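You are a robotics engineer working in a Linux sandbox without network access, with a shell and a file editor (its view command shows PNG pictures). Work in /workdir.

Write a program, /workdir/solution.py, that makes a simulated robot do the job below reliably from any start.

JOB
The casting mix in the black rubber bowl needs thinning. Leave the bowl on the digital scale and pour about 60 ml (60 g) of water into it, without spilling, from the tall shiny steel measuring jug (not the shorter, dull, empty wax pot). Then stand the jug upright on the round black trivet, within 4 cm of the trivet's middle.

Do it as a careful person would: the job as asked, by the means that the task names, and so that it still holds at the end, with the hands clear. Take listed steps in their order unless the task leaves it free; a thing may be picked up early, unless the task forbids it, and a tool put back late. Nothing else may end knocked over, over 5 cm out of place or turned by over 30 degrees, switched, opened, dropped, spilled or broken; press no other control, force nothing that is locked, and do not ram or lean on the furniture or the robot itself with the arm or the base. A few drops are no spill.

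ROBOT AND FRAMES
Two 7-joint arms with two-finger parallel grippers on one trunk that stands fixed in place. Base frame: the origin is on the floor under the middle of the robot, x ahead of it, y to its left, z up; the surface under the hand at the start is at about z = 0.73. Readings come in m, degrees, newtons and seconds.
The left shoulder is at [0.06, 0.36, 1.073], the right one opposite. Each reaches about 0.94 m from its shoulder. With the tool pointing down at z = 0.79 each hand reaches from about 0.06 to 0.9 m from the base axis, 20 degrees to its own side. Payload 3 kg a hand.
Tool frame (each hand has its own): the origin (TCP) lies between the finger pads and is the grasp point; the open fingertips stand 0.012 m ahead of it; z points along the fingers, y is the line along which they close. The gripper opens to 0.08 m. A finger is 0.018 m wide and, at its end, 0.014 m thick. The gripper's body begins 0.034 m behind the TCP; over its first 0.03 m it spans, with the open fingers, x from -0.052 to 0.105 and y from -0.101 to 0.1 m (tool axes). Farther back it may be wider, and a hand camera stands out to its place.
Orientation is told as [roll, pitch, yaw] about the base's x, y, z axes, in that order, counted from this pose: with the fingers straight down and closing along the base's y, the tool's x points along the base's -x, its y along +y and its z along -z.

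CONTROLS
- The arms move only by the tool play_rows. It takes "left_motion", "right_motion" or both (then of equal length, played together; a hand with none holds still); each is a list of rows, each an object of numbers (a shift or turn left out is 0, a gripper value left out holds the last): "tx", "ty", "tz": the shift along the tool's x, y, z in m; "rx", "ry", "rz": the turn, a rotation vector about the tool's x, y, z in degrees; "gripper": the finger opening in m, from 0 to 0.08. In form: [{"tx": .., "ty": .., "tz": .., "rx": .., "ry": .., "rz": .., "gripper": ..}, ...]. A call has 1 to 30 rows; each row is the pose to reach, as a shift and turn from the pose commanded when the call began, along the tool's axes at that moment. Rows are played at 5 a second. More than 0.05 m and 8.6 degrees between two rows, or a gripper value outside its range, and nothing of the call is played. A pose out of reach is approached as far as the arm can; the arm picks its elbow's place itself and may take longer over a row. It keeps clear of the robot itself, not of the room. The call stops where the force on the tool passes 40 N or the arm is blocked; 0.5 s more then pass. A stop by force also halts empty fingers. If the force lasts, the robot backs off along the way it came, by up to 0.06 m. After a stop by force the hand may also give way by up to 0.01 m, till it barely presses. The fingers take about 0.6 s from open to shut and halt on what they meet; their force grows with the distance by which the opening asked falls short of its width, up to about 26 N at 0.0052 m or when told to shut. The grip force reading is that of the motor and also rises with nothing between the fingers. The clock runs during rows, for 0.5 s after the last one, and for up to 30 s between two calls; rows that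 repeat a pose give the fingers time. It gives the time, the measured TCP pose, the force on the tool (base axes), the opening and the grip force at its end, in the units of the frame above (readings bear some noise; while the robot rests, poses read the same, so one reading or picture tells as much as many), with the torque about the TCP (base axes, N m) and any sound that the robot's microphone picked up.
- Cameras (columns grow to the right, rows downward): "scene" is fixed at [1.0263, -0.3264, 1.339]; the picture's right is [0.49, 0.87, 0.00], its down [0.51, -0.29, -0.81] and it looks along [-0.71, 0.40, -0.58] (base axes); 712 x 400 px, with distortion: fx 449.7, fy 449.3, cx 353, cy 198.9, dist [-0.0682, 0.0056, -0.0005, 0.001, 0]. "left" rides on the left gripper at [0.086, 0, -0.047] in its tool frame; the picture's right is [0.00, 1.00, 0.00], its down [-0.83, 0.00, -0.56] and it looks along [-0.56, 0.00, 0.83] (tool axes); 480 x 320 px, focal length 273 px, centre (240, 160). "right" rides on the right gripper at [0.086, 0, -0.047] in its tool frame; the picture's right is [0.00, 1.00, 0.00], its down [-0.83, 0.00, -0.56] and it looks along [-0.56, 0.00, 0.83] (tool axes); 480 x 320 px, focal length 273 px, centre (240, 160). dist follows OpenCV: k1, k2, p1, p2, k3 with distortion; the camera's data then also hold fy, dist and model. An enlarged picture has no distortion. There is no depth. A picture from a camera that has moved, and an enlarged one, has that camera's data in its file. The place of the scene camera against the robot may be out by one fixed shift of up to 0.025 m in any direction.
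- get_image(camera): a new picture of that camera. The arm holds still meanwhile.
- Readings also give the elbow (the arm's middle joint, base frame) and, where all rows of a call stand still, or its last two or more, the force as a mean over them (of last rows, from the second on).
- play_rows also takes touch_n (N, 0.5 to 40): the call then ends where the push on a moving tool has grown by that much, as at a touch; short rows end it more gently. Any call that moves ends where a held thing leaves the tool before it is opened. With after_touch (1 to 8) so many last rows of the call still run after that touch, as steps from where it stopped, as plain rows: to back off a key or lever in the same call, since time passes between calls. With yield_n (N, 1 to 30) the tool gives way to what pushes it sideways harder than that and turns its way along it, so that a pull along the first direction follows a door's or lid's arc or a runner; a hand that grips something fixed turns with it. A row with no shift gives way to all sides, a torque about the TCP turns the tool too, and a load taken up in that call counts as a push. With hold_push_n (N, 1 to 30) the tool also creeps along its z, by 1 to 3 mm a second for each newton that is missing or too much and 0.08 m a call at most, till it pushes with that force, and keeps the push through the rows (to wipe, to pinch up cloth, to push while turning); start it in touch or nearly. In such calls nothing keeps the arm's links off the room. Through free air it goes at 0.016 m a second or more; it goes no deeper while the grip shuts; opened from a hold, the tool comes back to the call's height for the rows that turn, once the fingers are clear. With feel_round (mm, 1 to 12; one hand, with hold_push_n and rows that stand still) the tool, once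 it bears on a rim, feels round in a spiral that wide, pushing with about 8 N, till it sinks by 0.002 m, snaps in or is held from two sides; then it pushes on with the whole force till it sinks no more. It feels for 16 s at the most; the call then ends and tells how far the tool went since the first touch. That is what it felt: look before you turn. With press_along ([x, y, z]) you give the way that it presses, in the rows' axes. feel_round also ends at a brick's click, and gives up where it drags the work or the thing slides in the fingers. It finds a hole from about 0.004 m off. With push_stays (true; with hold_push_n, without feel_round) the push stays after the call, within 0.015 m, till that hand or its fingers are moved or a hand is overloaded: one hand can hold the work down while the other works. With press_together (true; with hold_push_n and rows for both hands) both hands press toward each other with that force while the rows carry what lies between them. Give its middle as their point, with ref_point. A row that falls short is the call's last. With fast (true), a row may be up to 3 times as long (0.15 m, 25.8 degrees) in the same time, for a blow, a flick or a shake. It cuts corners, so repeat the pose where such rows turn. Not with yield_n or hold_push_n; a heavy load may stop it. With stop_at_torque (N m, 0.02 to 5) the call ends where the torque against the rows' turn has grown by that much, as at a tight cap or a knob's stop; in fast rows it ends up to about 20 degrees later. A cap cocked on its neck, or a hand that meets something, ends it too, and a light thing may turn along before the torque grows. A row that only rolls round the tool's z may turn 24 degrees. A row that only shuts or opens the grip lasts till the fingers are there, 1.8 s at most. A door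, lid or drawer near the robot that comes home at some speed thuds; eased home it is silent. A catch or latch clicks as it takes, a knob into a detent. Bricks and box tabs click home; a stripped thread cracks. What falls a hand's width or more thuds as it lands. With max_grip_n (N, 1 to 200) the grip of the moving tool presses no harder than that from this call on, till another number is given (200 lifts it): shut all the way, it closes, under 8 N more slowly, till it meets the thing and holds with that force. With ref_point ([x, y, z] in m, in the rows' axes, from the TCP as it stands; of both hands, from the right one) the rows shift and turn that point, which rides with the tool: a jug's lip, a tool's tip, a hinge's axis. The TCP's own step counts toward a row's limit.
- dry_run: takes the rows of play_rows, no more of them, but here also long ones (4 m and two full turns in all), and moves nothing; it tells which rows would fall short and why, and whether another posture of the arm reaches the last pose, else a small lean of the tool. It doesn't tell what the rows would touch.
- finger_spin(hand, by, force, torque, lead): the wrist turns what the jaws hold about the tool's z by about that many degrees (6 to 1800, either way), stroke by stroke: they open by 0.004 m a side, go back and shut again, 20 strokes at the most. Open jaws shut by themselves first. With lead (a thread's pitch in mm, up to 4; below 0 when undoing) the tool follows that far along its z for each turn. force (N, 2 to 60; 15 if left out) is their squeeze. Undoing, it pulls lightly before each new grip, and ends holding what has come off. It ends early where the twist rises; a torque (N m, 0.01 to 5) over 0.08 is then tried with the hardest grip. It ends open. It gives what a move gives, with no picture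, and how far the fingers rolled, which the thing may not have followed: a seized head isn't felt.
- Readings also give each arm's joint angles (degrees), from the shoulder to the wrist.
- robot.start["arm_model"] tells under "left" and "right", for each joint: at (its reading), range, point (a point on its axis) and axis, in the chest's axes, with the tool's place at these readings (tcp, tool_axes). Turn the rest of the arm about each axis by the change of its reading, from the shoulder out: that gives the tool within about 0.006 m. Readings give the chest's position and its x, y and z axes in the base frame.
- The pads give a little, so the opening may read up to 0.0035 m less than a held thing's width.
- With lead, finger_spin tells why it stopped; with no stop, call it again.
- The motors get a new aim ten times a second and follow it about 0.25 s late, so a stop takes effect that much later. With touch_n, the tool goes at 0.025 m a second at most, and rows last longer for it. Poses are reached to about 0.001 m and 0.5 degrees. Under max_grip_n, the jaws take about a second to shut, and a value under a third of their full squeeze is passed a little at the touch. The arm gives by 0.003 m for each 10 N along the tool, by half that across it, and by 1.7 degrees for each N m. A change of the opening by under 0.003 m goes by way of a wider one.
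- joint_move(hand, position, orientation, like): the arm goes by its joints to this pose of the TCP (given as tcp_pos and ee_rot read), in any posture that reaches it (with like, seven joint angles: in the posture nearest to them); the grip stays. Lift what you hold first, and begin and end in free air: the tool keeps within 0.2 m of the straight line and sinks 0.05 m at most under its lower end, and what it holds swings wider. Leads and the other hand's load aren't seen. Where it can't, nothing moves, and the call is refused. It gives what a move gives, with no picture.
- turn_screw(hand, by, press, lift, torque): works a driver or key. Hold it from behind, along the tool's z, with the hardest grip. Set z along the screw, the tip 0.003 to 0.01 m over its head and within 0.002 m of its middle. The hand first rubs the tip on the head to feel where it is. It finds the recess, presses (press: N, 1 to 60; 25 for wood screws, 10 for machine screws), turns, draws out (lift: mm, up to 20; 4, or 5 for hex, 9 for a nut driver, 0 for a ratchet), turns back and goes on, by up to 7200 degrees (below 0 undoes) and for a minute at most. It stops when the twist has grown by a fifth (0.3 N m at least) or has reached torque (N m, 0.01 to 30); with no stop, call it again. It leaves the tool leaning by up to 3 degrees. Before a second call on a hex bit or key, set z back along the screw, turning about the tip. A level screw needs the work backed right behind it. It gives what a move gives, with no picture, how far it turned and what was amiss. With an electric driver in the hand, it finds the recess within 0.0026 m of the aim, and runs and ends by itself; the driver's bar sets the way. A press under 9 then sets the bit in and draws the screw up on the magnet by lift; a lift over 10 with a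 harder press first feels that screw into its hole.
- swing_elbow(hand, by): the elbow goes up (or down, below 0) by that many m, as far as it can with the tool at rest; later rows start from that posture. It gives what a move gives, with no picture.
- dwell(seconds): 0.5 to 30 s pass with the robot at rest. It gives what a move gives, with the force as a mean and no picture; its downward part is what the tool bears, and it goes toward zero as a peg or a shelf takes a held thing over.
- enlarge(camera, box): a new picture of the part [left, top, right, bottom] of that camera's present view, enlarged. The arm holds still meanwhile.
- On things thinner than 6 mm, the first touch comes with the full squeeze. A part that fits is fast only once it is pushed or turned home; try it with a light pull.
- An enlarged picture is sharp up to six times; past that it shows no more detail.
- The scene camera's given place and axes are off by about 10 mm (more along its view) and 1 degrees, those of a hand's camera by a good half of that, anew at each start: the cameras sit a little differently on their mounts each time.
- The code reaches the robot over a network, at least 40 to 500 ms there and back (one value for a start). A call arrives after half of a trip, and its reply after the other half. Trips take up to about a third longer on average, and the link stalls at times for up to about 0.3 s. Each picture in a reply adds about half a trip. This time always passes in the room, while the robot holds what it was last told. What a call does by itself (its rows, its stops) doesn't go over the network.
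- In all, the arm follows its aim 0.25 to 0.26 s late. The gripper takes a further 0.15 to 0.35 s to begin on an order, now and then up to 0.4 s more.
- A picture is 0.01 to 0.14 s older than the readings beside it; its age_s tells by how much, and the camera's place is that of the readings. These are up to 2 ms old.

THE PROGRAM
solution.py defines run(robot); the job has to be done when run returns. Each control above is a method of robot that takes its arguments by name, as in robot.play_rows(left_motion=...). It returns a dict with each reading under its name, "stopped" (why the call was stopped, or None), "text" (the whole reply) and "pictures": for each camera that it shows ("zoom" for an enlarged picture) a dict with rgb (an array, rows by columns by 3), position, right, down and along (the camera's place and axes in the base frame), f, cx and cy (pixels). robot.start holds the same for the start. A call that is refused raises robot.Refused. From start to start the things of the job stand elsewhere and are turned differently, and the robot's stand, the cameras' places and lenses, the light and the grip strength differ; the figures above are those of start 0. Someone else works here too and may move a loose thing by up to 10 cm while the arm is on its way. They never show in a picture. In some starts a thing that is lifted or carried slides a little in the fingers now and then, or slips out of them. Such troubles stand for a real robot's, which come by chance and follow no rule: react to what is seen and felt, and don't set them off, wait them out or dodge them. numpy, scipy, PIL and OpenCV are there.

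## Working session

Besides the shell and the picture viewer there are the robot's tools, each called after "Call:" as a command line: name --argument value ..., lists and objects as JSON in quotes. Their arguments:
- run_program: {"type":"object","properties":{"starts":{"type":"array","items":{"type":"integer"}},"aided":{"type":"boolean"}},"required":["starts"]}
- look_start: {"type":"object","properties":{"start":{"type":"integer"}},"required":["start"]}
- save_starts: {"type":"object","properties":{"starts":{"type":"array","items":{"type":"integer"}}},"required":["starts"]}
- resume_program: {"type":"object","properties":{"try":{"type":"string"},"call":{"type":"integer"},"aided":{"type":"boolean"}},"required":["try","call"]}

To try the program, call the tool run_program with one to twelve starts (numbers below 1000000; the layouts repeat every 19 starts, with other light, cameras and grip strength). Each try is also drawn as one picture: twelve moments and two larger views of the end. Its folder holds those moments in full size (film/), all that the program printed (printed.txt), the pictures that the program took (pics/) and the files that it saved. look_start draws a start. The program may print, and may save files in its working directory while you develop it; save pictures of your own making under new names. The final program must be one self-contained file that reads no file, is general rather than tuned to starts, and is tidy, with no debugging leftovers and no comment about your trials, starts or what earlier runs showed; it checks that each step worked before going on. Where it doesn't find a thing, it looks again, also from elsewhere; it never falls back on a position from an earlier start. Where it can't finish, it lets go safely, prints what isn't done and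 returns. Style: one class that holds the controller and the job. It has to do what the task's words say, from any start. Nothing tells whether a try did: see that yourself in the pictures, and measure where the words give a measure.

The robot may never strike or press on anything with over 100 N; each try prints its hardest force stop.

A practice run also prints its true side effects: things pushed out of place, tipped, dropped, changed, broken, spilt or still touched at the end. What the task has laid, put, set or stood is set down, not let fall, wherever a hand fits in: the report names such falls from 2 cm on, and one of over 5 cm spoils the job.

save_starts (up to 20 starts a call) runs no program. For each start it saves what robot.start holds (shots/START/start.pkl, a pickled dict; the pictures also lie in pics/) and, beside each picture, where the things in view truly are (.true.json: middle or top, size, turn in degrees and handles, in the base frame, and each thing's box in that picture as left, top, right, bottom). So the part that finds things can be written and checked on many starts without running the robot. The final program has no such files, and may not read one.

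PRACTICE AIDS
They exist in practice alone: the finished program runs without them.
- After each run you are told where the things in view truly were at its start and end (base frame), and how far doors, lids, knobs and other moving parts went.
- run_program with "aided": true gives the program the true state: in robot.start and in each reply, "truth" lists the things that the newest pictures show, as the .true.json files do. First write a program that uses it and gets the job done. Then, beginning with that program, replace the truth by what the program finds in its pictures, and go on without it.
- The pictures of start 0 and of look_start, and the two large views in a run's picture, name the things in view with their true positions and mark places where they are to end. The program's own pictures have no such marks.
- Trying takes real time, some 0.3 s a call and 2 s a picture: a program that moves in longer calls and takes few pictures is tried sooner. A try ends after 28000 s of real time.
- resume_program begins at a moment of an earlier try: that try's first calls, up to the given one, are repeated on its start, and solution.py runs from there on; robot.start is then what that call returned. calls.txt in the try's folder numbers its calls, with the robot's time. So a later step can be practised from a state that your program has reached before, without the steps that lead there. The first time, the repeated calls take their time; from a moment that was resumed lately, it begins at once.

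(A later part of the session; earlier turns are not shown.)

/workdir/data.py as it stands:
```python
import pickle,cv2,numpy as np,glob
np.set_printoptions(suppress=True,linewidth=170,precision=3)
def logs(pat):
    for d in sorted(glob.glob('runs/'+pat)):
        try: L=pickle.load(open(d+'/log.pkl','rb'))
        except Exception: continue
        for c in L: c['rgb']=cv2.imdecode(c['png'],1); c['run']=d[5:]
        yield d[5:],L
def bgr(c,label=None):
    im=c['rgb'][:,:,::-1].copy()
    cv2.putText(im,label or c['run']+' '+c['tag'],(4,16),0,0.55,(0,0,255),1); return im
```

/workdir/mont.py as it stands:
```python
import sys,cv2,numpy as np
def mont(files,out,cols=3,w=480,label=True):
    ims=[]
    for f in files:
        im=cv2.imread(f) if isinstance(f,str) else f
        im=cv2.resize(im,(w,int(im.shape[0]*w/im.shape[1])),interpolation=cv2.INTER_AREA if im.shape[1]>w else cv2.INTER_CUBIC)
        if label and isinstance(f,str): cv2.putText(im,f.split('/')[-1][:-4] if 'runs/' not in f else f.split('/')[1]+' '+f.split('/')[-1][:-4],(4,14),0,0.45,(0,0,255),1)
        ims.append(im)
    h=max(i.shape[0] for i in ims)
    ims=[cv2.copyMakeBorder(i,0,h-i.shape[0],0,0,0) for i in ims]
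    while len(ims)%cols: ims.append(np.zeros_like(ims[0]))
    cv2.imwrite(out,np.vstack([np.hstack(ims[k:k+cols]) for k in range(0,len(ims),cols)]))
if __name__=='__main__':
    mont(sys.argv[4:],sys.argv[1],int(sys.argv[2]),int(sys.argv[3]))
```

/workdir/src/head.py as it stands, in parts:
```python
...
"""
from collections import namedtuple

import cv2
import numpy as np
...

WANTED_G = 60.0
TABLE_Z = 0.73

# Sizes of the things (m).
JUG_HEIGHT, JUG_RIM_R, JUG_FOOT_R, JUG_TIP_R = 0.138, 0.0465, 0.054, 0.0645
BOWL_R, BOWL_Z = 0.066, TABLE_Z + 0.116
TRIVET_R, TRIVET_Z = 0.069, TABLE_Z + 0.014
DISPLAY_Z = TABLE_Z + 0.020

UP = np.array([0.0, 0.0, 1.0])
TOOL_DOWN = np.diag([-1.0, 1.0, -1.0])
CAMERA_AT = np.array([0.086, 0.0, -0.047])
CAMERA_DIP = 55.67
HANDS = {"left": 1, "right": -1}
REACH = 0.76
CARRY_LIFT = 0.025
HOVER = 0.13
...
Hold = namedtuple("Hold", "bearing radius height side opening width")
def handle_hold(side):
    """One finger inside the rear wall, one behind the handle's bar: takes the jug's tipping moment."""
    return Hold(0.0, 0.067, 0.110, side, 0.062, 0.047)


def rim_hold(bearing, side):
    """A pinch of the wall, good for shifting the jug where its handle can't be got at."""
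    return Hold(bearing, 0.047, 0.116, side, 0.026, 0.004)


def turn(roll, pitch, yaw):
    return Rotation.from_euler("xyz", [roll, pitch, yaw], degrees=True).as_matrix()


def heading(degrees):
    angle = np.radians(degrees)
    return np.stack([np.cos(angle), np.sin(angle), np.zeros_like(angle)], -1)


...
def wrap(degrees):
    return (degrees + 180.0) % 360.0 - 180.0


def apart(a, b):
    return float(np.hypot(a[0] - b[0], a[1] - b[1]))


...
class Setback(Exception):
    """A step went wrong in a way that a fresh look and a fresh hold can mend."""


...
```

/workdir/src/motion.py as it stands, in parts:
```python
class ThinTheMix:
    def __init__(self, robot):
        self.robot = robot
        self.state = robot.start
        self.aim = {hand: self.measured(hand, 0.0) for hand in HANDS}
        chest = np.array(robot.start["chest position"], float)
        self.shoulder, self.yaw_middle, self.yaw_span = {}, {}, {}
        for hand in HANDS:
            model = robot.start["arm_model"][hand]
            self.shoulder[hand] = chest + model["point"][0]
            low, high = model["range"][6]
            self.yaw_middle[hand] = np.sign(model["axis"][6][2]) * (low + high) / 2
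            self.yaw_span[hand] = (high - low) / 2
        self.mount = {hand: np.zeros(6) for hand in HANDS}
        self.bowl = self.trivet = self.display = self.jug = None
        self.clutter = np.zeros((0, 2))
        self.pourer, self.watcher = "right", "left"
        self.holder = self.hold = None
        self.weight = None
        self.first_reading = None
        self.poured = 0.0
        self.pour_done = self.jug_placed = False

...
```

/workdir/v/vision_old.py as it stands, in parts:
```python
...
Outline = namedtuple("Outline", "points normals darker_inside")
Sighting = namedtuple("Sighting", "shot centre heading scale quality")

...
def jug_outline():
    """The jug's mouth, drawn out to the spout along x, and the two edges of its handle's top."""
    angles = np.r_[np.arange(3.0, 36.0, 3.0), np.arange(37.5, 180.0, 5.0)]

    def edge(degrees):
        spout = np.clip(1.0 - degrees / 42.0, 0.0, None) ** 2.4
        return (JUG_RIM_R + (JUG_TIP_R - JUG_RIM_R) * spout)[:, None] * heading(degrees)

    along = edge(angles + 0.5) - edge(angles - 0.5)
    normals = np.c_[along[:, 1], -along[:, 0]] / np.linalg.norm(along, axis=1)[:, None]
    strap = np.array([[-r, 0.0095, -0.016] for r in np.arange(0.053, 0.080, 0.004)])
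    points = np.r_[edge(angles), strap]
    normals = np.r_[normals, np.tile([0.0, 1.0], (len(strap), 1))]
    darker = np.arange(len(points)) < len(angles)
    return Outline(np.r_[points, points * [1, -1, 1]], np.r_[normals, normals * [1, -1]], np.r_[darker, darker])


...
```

```bash
cd /workdir && python - <<'E'
s=open('src/head.py').read()
s=s.replace("0.138, 0.0465, 0.054, 0.0645","0.138, 0.045, 0.054, 0.063").replace("BOWL_R, BOWL_Z = 0.066","BOWL_R, BOWL_Z = 0.065").replace("TRIVET_R, TRIVET_Z = 0.069","TRIVET_R, TRIVET_Z = 0.071")
s=s.replace("DISPLAY_Z = TABLE_Z + 0.020","DISPLAY_OFFSET, DISPLAY_Z = 0.099, TABLE_Z + 0.020")
s=s.replace("from collections import namedtuple\n","from collections import namedtuple\nfrom types import SimpleNamespace\n")
s=s.replace("WANTED_G = 60.0\n","WANTED_G, CLOSE_ENOUGH_G = 60.0, 1.5\n")
s=s.replace("UP = np.array","""# The jug's weight (N) when its water reaches the spout at this tilt (degrees), and the grams that a degree more lets out.
BRIM_WEIGHT, BRIM_TILT, GRAMS_PER_DEGREE = 8.5, 50.0, 19.0

UP = np.array""",1)
s=s.replace("CARRY_LIFT = 0.025","CARRY_Z = TABLE_Z + 0.030")
s=s.replace("Hold(0.0, 0.067, 0.110, side","Hold(0.0, 0.067, 0.107, side").replace("Hold(bearing, 0.047, 0.116","Hold(bearing, 0.0455, 0.112")
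s=s.replace('''    """A step went wrong in a way that a fresh look and a fresh hold can mend."""
''','''    """A step went wrong in a way that a fresh look and a fresh hold can mend; doubt names what else may have moved."""

    def __init__(self, reason, doubt=None):
        super().__init__(reason)
        self.doubt = doubt
''')
open('src/head.py','w').write(s)
E
cat > src/vision.py <<'E'
# ---------------------------------------------------------------------- finding things in pictures

# Points on a thing's edges, from the middle of its rim, their outward normals, and how surely the
# inner side is the darker one.
Outline = namedtuple("Outline", "points normals dark_inside")
# A thing as fitted in one picture: its rim's [x, y, z, heading], the share of its outline that lies
# on edges, and for those points their index in the outline and their pixels.
Sighting = namedtuple("Sighting", "shot name rim quality index pixels")


def ring_outline(radius, dark_inside):
    outward = heading(np.arange(0.0, 360.0, 5.0))
    return Outline(radius * outward, outward, np.full(len(outward), dark_inside))


def jug_outline():
    """The jug's mouth, drawn out to the spout along x, and the two edges of its handle's top."""
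    angles = np.r_[np.arange(3.0, 36.0, 3.0), np.arange(37.5, 180.0, 5.0)]

    def mouth(degrees):
        spout = np.clip(1.0 - degrees / 42.0, 0.0, None) ** 2.4
        return (JUG_RIM_R + (JUG_TIP_R - JUG_RIM_R) * spout)[:, None] * heading(degrees)

    normals = np.cross(mouth(angles + 0.5) - mouth(angles - 0.5), UP)
    strap = np.array([[-reach, 0.0095, -0.016] for reach in np.arange(0.055, 0.082, 0.003)])
    points = np.r_[mouth(angles), strap]
    normals = np.r_[normals / np.linalg.norm(normals, axis=1)[:, None], np.tile([0.0, 1.0, 0.0], (len(strap), 1))]
    dark = 0.35 * (np.arange(len(points)) < len(angles))
    mirror = [1.0, -1.0, 1.0]
    return Outline(np.r_[points, points * mirror], np.r_[normals, normals * mirror], np.r_[dark, dark])


OUTLINES = {"bowl": ring_outline(BOWL_R, 0.35), "trivet": ring_outline(TRIVET_R, 0.7), "jug": jug_outline()}
RIM_Z = {"bowl": BOWL_Z, "trivet": (TABLE_Z + TRIVET_Z) / 2, "jug": TABLE_Z + JUG_HEIGHT}
FACINGS = {"bowl": [0.0], "trivet": [0.0], "jug": np.arange(0.0, 360.0, 10.0)}
# Rings round a thing's axis (height over its rim, inner and outer radius) and how much darker than
# the table they are (least and most, as logarithms).
SHADES = {"bowl": [(-0.055, 0.0, 0.035, -1.0, 0.35), (-0.055, 0.056, 0.068, 0.9, 9.0)],
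          "trivet": [(0.0, 0.0, 0.035, 0.45, 1.3), (0.0, 0.035, 0.064, 0.45, 1.3)],
          "jug": [(0.0, 0.0, 0.042, 0.1, 0.95)]}


def placed(name, rim, scale=1.0):
    axes = turn(0, 0, rim[3])
    return rim[:3] + scale * OUTLINES[name].points @ axes.T, OUTLINES[name].normals @ axes.T


def level_grid(middle, rows, columns, cell):
    x, y = np.mgrid[-rows:rows + 1, -columns:columns + 1] * cell
    return np.asarray(middle[:3], float) + np.stack([x, y, np.zeros_like(x)], -1)


def peaks(score, count, spacing):
    score, found = score.copy(), []
    for _ in range(count):
        row, column = np.unravel_index(np.argmax(score), score.shape)
        found.append((row, column))
        score[max(0, row - spacing):row + spacing + 1, max(0, column - spacing):column + spacing + 1] = -np.inf
    return found


def log_colours(rgb, blur):
    return np.log(cv2.GaussianBlur(np.asarray(rgb, np.float32), (0, 0), blur) + 12.0)


def new_shot(picture, hand, opening, mount):
    """A hand camera's picture, made ready for measuring, with what the fingers cover masked."""
    rgb = np.ascontiguousarray(picture["rgb"], np.uint8)
    tint = log_colours(rgb, 1.2)
    tint -= tint.mean(2, keepdims=True)
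    shot = SimpleNamespace(
        hand=hand, rgb=rgb, focal=picture["f"], middle=np.array([picture["cx"], picture["cy"]], float),
        given_position=np.array(picture["position"], float),
        given_axes=np.array([picture["right"], picture["down"], picture["along"]], float).T,
        level=np.log(cv2.cvtColor(rgb, cv2.COLOR_RGB2GRAY).astype(np.float32) + 12.0),
        colour=np.linalg.norm(tint - np.median(tint, (0, 1)), axis=2), in_view=np.ones(rgb.shape[:2], np.float32))
    remount(shot, mount)
    tool_axes = shot.given_axes @ turn(0, 0, 90).T @ turn(0, 90 - CAMERA_DIP, 0)
    for side in (1, -1):
        for rear, front, thick in ((-0.012, 0.018, 0.024), (-0.034, -0.012, 0.04)):
            finger = [[x, side * (opening / 2 + y), z] for x in (-0.014, 0.014) for y in (-0.006, thick) for z in (rear, front)]
            hide(shot, shot.given_position + (np.array(finger) - CAMERA_AT) @ tool_axes.T)
    shot.table_level = np.percentile(shot.level[shot.in_view > 0], 65)
    return shot


def remount(shot, mount):
    """Corrects the camera's given place by a shift and a turn in its own axes."""
    shot.position = shot.given_position + shot.given_axes @ mount[:3]
    shot.axes = shot.given_axes @ Rotation.from_rotvec(mount[3:]).as_matrix()


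def project(shot, points):
    local = (points - shot.position) @ shot.axes
    return shot.middle + shot.focal * local[..., :2] / np.maximum(local[..., 2:], 1e-3)


def on_plane(shot, pixels, height):
    """Where the rays through these pixels come down to this height."""
    rays = np.c_[(pixels - shot.middle) / shot.focal, np.ones(len(pixels))] @ shot.axes.T
    return shot.position + rays * ((height - shot.position[2]) / np.minimum(rays[:, 2], -1e-3))[:, None]


def hide(shot, corners):
    """Masks what the convex body with these corners covers."""
    hull = cv2.convexHull(np.clip(project(shot, corners), -5000, 5000).astype(np.int32))
    cv2.fillConvexPoly(shot.in_view, hull, 0.0)


def hide_jug(shot, jug):
    around = heading(np.arange(0.0, 360.0, 15.0))
    body = np.r_[(JUG_FOOT_R + 0.003) * around, (JUG_RIM_R + 0.004) * around + JUG_HEIGHT * UP, [[JUG_TIP_R, 0, JUG_HEIGHT]]]
    bar = np.array([[x, y, z] for x in (-0.096, -0.084) for y in (-0.013, 0.013) for z in (0.026, 0.124)])
    strap = np.array([[x, y, z] for x in (-0.096, -0.045) for y in (-0.013, 0.013) for z in (0.116, 0.124)])
    for part in (body, bar, strap):
        hide(shot, jug[:3] + part @ turn(0, 0, jug[3]).T)


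def sample(shot, image, points, border=cv2.BORDER_REPLICATE):
    pixels = project(shot, points).astype(np.float32)
    return cv2.remap(image, pixels[..., 0], pixels[..., 1], cv2.INTER_LINEAR, borderMode=border)


def sees(shot, points):
    return sample(shot, shot.in_view, points, cv2.BORDER_CONSTANT) > 0.99


def pixel_size(shot, point):
    return float(np.linalg.norm(point[:3] - shot.position) / shot.focal)


def edges_on(shot, grid, cell):
    """The picture's edges laid on a level grid: vectors to the brighter side, of length near 1 where they are clear."""
    source = cv2.GaussianBlur(shot.level, (0, 0), max(0.1, 0.5 * cell / pixel_size(shot, grid.mean((0, 1)))))
    slope = np.gradient(cv2.GaussianBlur(sample(shot, source, grid), (0, 0), 0.7), cell)
    return slope / np.sqrt(slope[0] ** 2 + slope[1] ** 2 + 9.0 ** 2) * sees(shot, grid)


def fit_scores(shot, name, grid, cell, facings, scales=(1.0,)):
    """For each point of a level grid: how well the thing fits with its rim's middle there, and facing which way."""
    outline = OUTLINES[name]
    half = int(1.06 * np.abs(outline.points).max() / cell) + 2

    def spread(image, weights):
        return cv2.filter2D(image.astype(np.float32), -1, weights.astype(np.float32), borderType=cv2.BORDER_CONSTANT)

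    layers = {}
    for height in set(outline.points[:, 2]):
        ex, ey = edges_on(shot, grid + height * UP, cell)
        layers[height] = (ex * ex - ey * ey, ex * ey, ex, ey)
    best, best_facing = np.full(grid.shape[:2], -np.inf), np.zeros(grid.shape[:2])
    for facing, scale in ((facing, scale) for facing in facings for scale in scales):
        points, normals = placed(name, np.r_[0, 0, 0, facing], scale)
        cells = tuple(np.rint(points[:, :2] / cell).astype(int).T + half)
        nx, ny = normals[:, :2].T
        wanted = ((nx * nx - ny * ny) / 2, 2 * nx * ny, outline.dark_inside * nx, outline.dark_inside * ny)
        score = 0.0
        for height, images in layers.items():
            for image, weights in zip(images, wanted):
                kernel = np.zeros((2 * half + 1, 2 * half + 1))
                np.add.at(kernel, cells, weights * (outline.points[:, 2] == height) / len(points))
                score = score + (spread(image, kernel) if kernel.any() else 0.0)
        best_facing[score > best] = facing
        best = np.maximum(best, score)

    reach = np.hypot(*np.mgrid[-half:half + 1, -half:half + 1]) * cell
    for height, inner, outer, least, most in SHADES[name]:
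        band, layer = (reach >= inner) & (reach < outer), grid + height * UP
        seen = sees(shot, layer)
        count = np.maximum(spread(seen, band), 1.0)
        darkness, colour = (spread(sample(shot, image, layer) * seen, band) / count
                            for image in (shot.table_level - shot.level, shot.colour))
        unlike = np.abs(darkness - np.clip(darkness, least, most)) + 4.0 * np.maximum(colour - 0.13, 0.0)
        best -= unlike * np.minimum(5.0 * count / band.sum(), 1.0)
    return best, best_facing


def find(shot, name, guess, slack, facings=None):
    """The best Sighting of the thing with its rim's middle within slack of the guess."""
    cell = 0.0015
    steps, margin = int(slack / cell), int(0.09 / cell)
    grid = level_grid(guess, steps + margin, steps + margin, cell)
    scores = fit_scores(shot, name, grid, cell, FACINGS[name] if facings is None else facings, (0.975, 1.025))
    grid, score, facing = (array[margin:-margin, margin:-margin] for array in (grid, *scores))
    sightings = [refine(shot, name, np.r_[grid[at], facing[at]]) for at in peaks(score, 2, 4) if score[at] > 0.7 * score.max()]
    return max(sightings, key=lambda seen: seen.quality, default=Sighting(shot, name, guess, 0.0, None, None))


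def refine(shot, name, rim):
    """Draws the outline on to the edges next to it."""
    dark_inside = OUTLINES[name].dark_inside[:, None]
    pixel = pixel_size(shot, rim)
    smooth = cv2.GaussianBlur(shot.level, (0, 0), max(0.8, 0.0005 / pixel))
    unit, scale = max(pixel, 0.0008), 1.0
    stiffness = np.diag([1e-3, 1e-3, 1e-4, 0.002])
    for width in (3.5, 2.5, 1.5, 1.5):
        points, normals = placed(name, rim, scale)
        offsets = np.linspace(-width - 1, width + 1, 33) * unit
        probes = points[:, None] + offsets[None, :, None] * normals[:, None]
        seen = sees(shot, probes).all(1)
        if seen.mean() < 0.25:
            return Sighting(shot, name, rim, 0.0, None, None)
        sideways = np.cross(normals, UP)[:, None] * unit
        profile = np.mean([sample(shot, smooth, probes + k * sideways) for k in (-1, 0, 1)], axis=0)
        slope = np.gradient(profile, axis=1) * unit / (offsets[1] - offsets[0])
        strength = np.maximum(slope, -slope * (1 - dark_inside))
        pick = np.argmax(strength * np.exp(-0.5 * (offsets / (width * unit)) ** 2), axis=1)
        shift, trust = offsets[pick], seen * np.clip(strength[np.arange(len(pick)), pick] / 0.03, 0, 1)
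        arms = points - rim[:3]
        design = np.c_[normals[:, :2], np.cross(arms, normals)[:, 2], (arms * normals).sum(1)]
        step = np.zeros(4)
        for _ in range(5):
            weight = trust / (1 + ((shift - design @ step) / (0.7 * unit)) ** 2)
            step = np.linalg.solve(design.T @ (design * weight[:, None]) + stiffness,
                                   design.T @ (weight * shift) + stiffness @ [0, 0, 0, 1 - scale])
        rim, scale = rim + [step[0], step[1], 0.0, np.degrees(step[2])], scale * (1 + step[3])
    met = trust * (np.abs(offsets[np.argmax(strength, axis=1)] - design @ step) < unit)
    index = np.flatnonzero(met > 0.5)
    quality = float(met.sum() / max(seen.sum(), 0.45 * len(seen)))
    return Sighting(shot, name, rim, quality, index, project(shot, points + shift[:, None] * normals)[index])


def adjust(groups):
    """Fits the hand cameras' mounts to groups of sightings, each group of one thing standing still.

    Gives the mounts, the last group's rim, and by how much (m) the worst of its sightings misses that.
    """
    spread = np.tile([0.004, 0.004, 0.008, 0.01, 0.01, 0.01], len(HANDS))
    first = np.array([group[-1].rim for group in groups])

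    def unpack(values):
        mounts = dict(zip(HANDS, (values[:len(spread)] * spread).reshape(-1, 6)))
        shifts = values[len(spread):].reshape(-1, 3)
        return mounts, first + np.c_[0.01 * shifts[:, :2], np.zeros(len(first)), 5.0 * shifts[:, 2]]

    def misses(seen, mounts, rim):
        remount(seen.shot, mounts[seen.shot.hand])
        points, normals = (array[seen.index] for array in placed(seen.name, rim))
        return ((on_plane(seen.shot, seen.pixels, points[:, 2]) - points) * normals).sum(1)

    def residuals(values):
        mounts, rims = unpack(values)
        parts = [misses(seen, mounts, rim) / (0.008 if seen.name == "trivet" else 0.003)
                 for group, rim in zip(groups, rims) for seen in group]
        return np.concatenate([values[:len(spread)], 0.01 * values[len(spread):], *parts])

    mounts, rims = unpack(least_squares(residuals, np.zeros(len(spread) + 3 * len(groups)), max_nfev=8).x)
    return mounts, rims[-1], max(np.sqrt(np.mean(misses(seen, mounts, rims[-1]) ** 2)) for seen in groups[-1])
E
cat > t_vis.py <<'E'
from data import *
import time,sys
exec(open('src/head.py').read()+open('src/vision.py').read())
def truth(c):
    T=c['truth']; j=T['steel measuring jug']
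    return {'jug':np.r_[j['centre'][:2]-0.015*heading(j['yaw'])[:2],j['foot_top_z'][1],j['yaw']+180],'bowl':np.r_[T['rubber mixing bowl']['p'][:2],BOWL_Z,0],'trivet':np.r_[T['trivet']['p'][:2],RIM_Z['trivet'],0]}
def shot(c,mount=np.zeros(6)):
    return new_shot(c,c['tag'].split(':')[1],c.get('opening',0.062 if c['tag'][:4] in('hove','low:','afte') else 0.047 if c['tag'][:4] in ('over','held') else 0.08),mount)
def draw(im,s,f):
    p,_=placed(f.name,f.rim)
    for u in project(s,p): cv2.circle(im,(int(u[0]*16),int(u[1]*16)),8,(0,255,0) if f.quality>0.6 else (0,0,255),-1,cv2.LINE_AA,4)
    if f.pixels is not None:
        for u in f.pixels: cv2.circle(im,(int(u[0]*16),int(u[1]*16)),8,(0,255,255),-1,cv2.LINE_AA,4)
E
cat > t_ba.py <<'E'
from t_vis import *
from mont import mont
ims=[]
for n,L in logs('006*'):
    M={h:np.zeros(6) for h in HANDS}; G=[]; g=[]; o=[]
    for c in L:
        t,h=c['tag'].split(':')
        if c['zoom']: continue
        s=shot(c,M[h]); T=truth(c); t0=time.time()
        if t in('view','hover'):
            f=find(s,'jug',T['jug']+([0.03,-0.04,0,0] if not g else 0),0.11 if not g else 0.025)
            if f.quality<0.5: o.append('%s BAD q%.2f'%(t,f.quality)); continue
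            g.append(f); M,rim,miss=adjust(G+[g]); e=(rim-T['jug'])
            o.append('%s%s q%.2f e(%.0f %.0f %.0f°) m%.1f'%(t[0],h[0],f.quality,e[0]*1000,e[1]*1000,wrap(e[3]),miss*1000))
        if t=='low':
            f=find(s,'jug',rim,0.012,rim[3]+np.array([-6,0,6.])); w=[find(s,'jug',rim+d,0.012,rim[3]+np.array([-6,0,6.])).quality for d in ([0.035,0,0,0],[0,0.035,0,0],[-0.035,0,0,0],[0,-0.035,0,0])]
            o.append('low q%.2f d%.0f wrong%.2f'%(f.quality,1000*apart(f.rim,rim),max(w))); G.append(g); g=[]
        if t=='over':
            j=T['jug']-[0,0,JUG_HEIGHT,0]; hide_jug(s,j); f=find(s,'trivet',T['trivet']+[0.04,0.03,0,0],0.11); o.append('over q%.2f e%.0f'%(f.quality,1000*apart(f.rim,T['trivet'])))
            im=bgr(c); draw(im,s,f); im[s.in_view<0.5]//=2; ims.append(im)
        if t=='obs':
            f=find(s,'bowl',T['bowl']+[0.04,0.03,0,0],0.11); o.append('obs q%.2f e%.0f'%(f.quality,1000*apart(f.rim,T['bowl'])))
            im=bgr(c); draw(im,s,f); im[s.in_view<0.5]//=2; ims.append(im)
    f=find(s,'jug',T['jug'],0.04); o.append('after q%.2f e%.0f'%(f.quality,1000*apart(f.rim,T['jug'])))
    print(n,' | '.join(o))
mont(ims,'v/a.png',4,480)
E
time python t_ba.py
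```

```text
006_start2 vr q0.78 e(-2 5 1°) m0.3 | vr q0.86 e(-0 1 0°) m0.5 | hr q0.74 e(-0 0 -0°) m0.7 | low q0.74 d1 wrong0.33 | obs q0.94 e10 | vr q0.76 e(-0 -0 -0°) m0.4 | vr q0.77 e(-0 0 -1°) m0.4 | hr q0.84 e(-0 0 -1°) m0.5 | low q0.80 d0 wrong0.42 | over q0.67 e4 | after q0.68 e1
006_start3 vr q0.85 e(4 1 -0°) m0.3 | vr q0.88 e(0 0 0°) m0.3 | vl q0.88 e(-0 -0 -0°) m0.3 | vl q0.94 e(-0 -1 -0°) m0.4 | hl q0.84 e(-0 -0 -1°) m0.7 | low q0.59 d2 wrong0.36 | vr q0.80 e(1 -0 -2°) m0.3 | vr q0.88 e(1 -0 -1°) m0.4 | hr q0.89 e(1 -0 -1°) m0.4 | low q0.79 d0 wrong0.33 | obs q0.96 e1 | over q0.84 e5 | after q0.84 e1
006_start4 vr q0.84 e(-6 1 -0°) m0.3 | vr q0.84 e(-2 1 0°) m0.3 | vl q0.79 e(-2 1 -0°) m0.3 | vl q0.76 e(-1 0 -0°) m0.7 | hl q0.71 e(-1 -0 -0°) m0.8 | low q0.43 d10 wrong0.38 | vr q0.82 e(-2 1 -0°) m0.3 | vr q0.84 e(-1 1 -1°) m0.4 | hr q0.81 e(-1 1 -1°) m0.6 | low q0.70 d1 wrong0.36 | obs q0.92 e1 | over q0.80 e3 | after q0.81 e1
006_start5 vr q0.96 e(-6 -3 1°) m0.3 | vr q0.94 e(-2 1 1°) m0.3 | hr q0.81 e(-1 1 1°) m0.4 | low q0.68 d1 wrong0.32 | vr q0.94 e(-0 1 -0°) m0.3 | vr q0.91 e(-0 1 -0°) m0.4 | hr q0.81 e(-0 0 -1°) m0.5 | low q0.68 d1 wrong0.41 | obs q0.96 e11 | over q0.74 e4 | after q0.61 e0
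006_start6 vr q0.88 e(-4 -3 -0°) m0.3 | vr q0.97 e(-1 -0 -0°) m0.4 | hr q0.80 e(-0 -0 -0°) m0.6 | low q0.74 d2 wrong0.39 | obs q0.91 e13 | over q0.55 e5 | after q0.92 e1
006_start7 vr q0.85 e(5 -5 0°) m0.2 | vr q0.78 e(-1 -0 0°) m0.3 | hr q0.89 e(-1 -0 -0°) m0.4 | low q0.66 d0 wrong0.35 | obs q0.93 e5 | over q0.71 e3 | after q0.74 e1
006_start8 vr q0.81 e(0 -5 -1°) m0.3 | vr q0.85 e(-0 0 -1°) m0.3 | hr q0.73 e(-0 0 -2°) m0.3 | low q0.73 d1 wrong0.44 | obs q0.92 e6 | vr q0.54 e(-53 5 -126°) m0.5 | view BAD q0.34 | view BAD q0.37 | view BAD q0.35 | view BAD q0.44 | view BAD q0.43 | view BAD q0.41 | view BAD q0.48 | vr q0.70 e(-19 -2 -28°) m34.0 | view BAD q0.41 | vr q0.58 e(-12 -0 -17°) m37.3 | view BAD q0.48 | hover BAD q0.31 | low q0.20 d11 wrong0.37 | over q0.40 e7 | after q0.26 e27
006_start9 vr q0.91 e(-3 0 1°) m0.2 | vr q0.79 e(-0 -1 1°) m0.3 | hr q0.73 e(-1 -1 0°) m0.4 | low q0.79 d2 wrong0.31 | obs q0.91 e7 | over q0.83 e1 | after q0.80 e1
real	1m1.076s
user	1m1.043s
sys	0m0.144s
```

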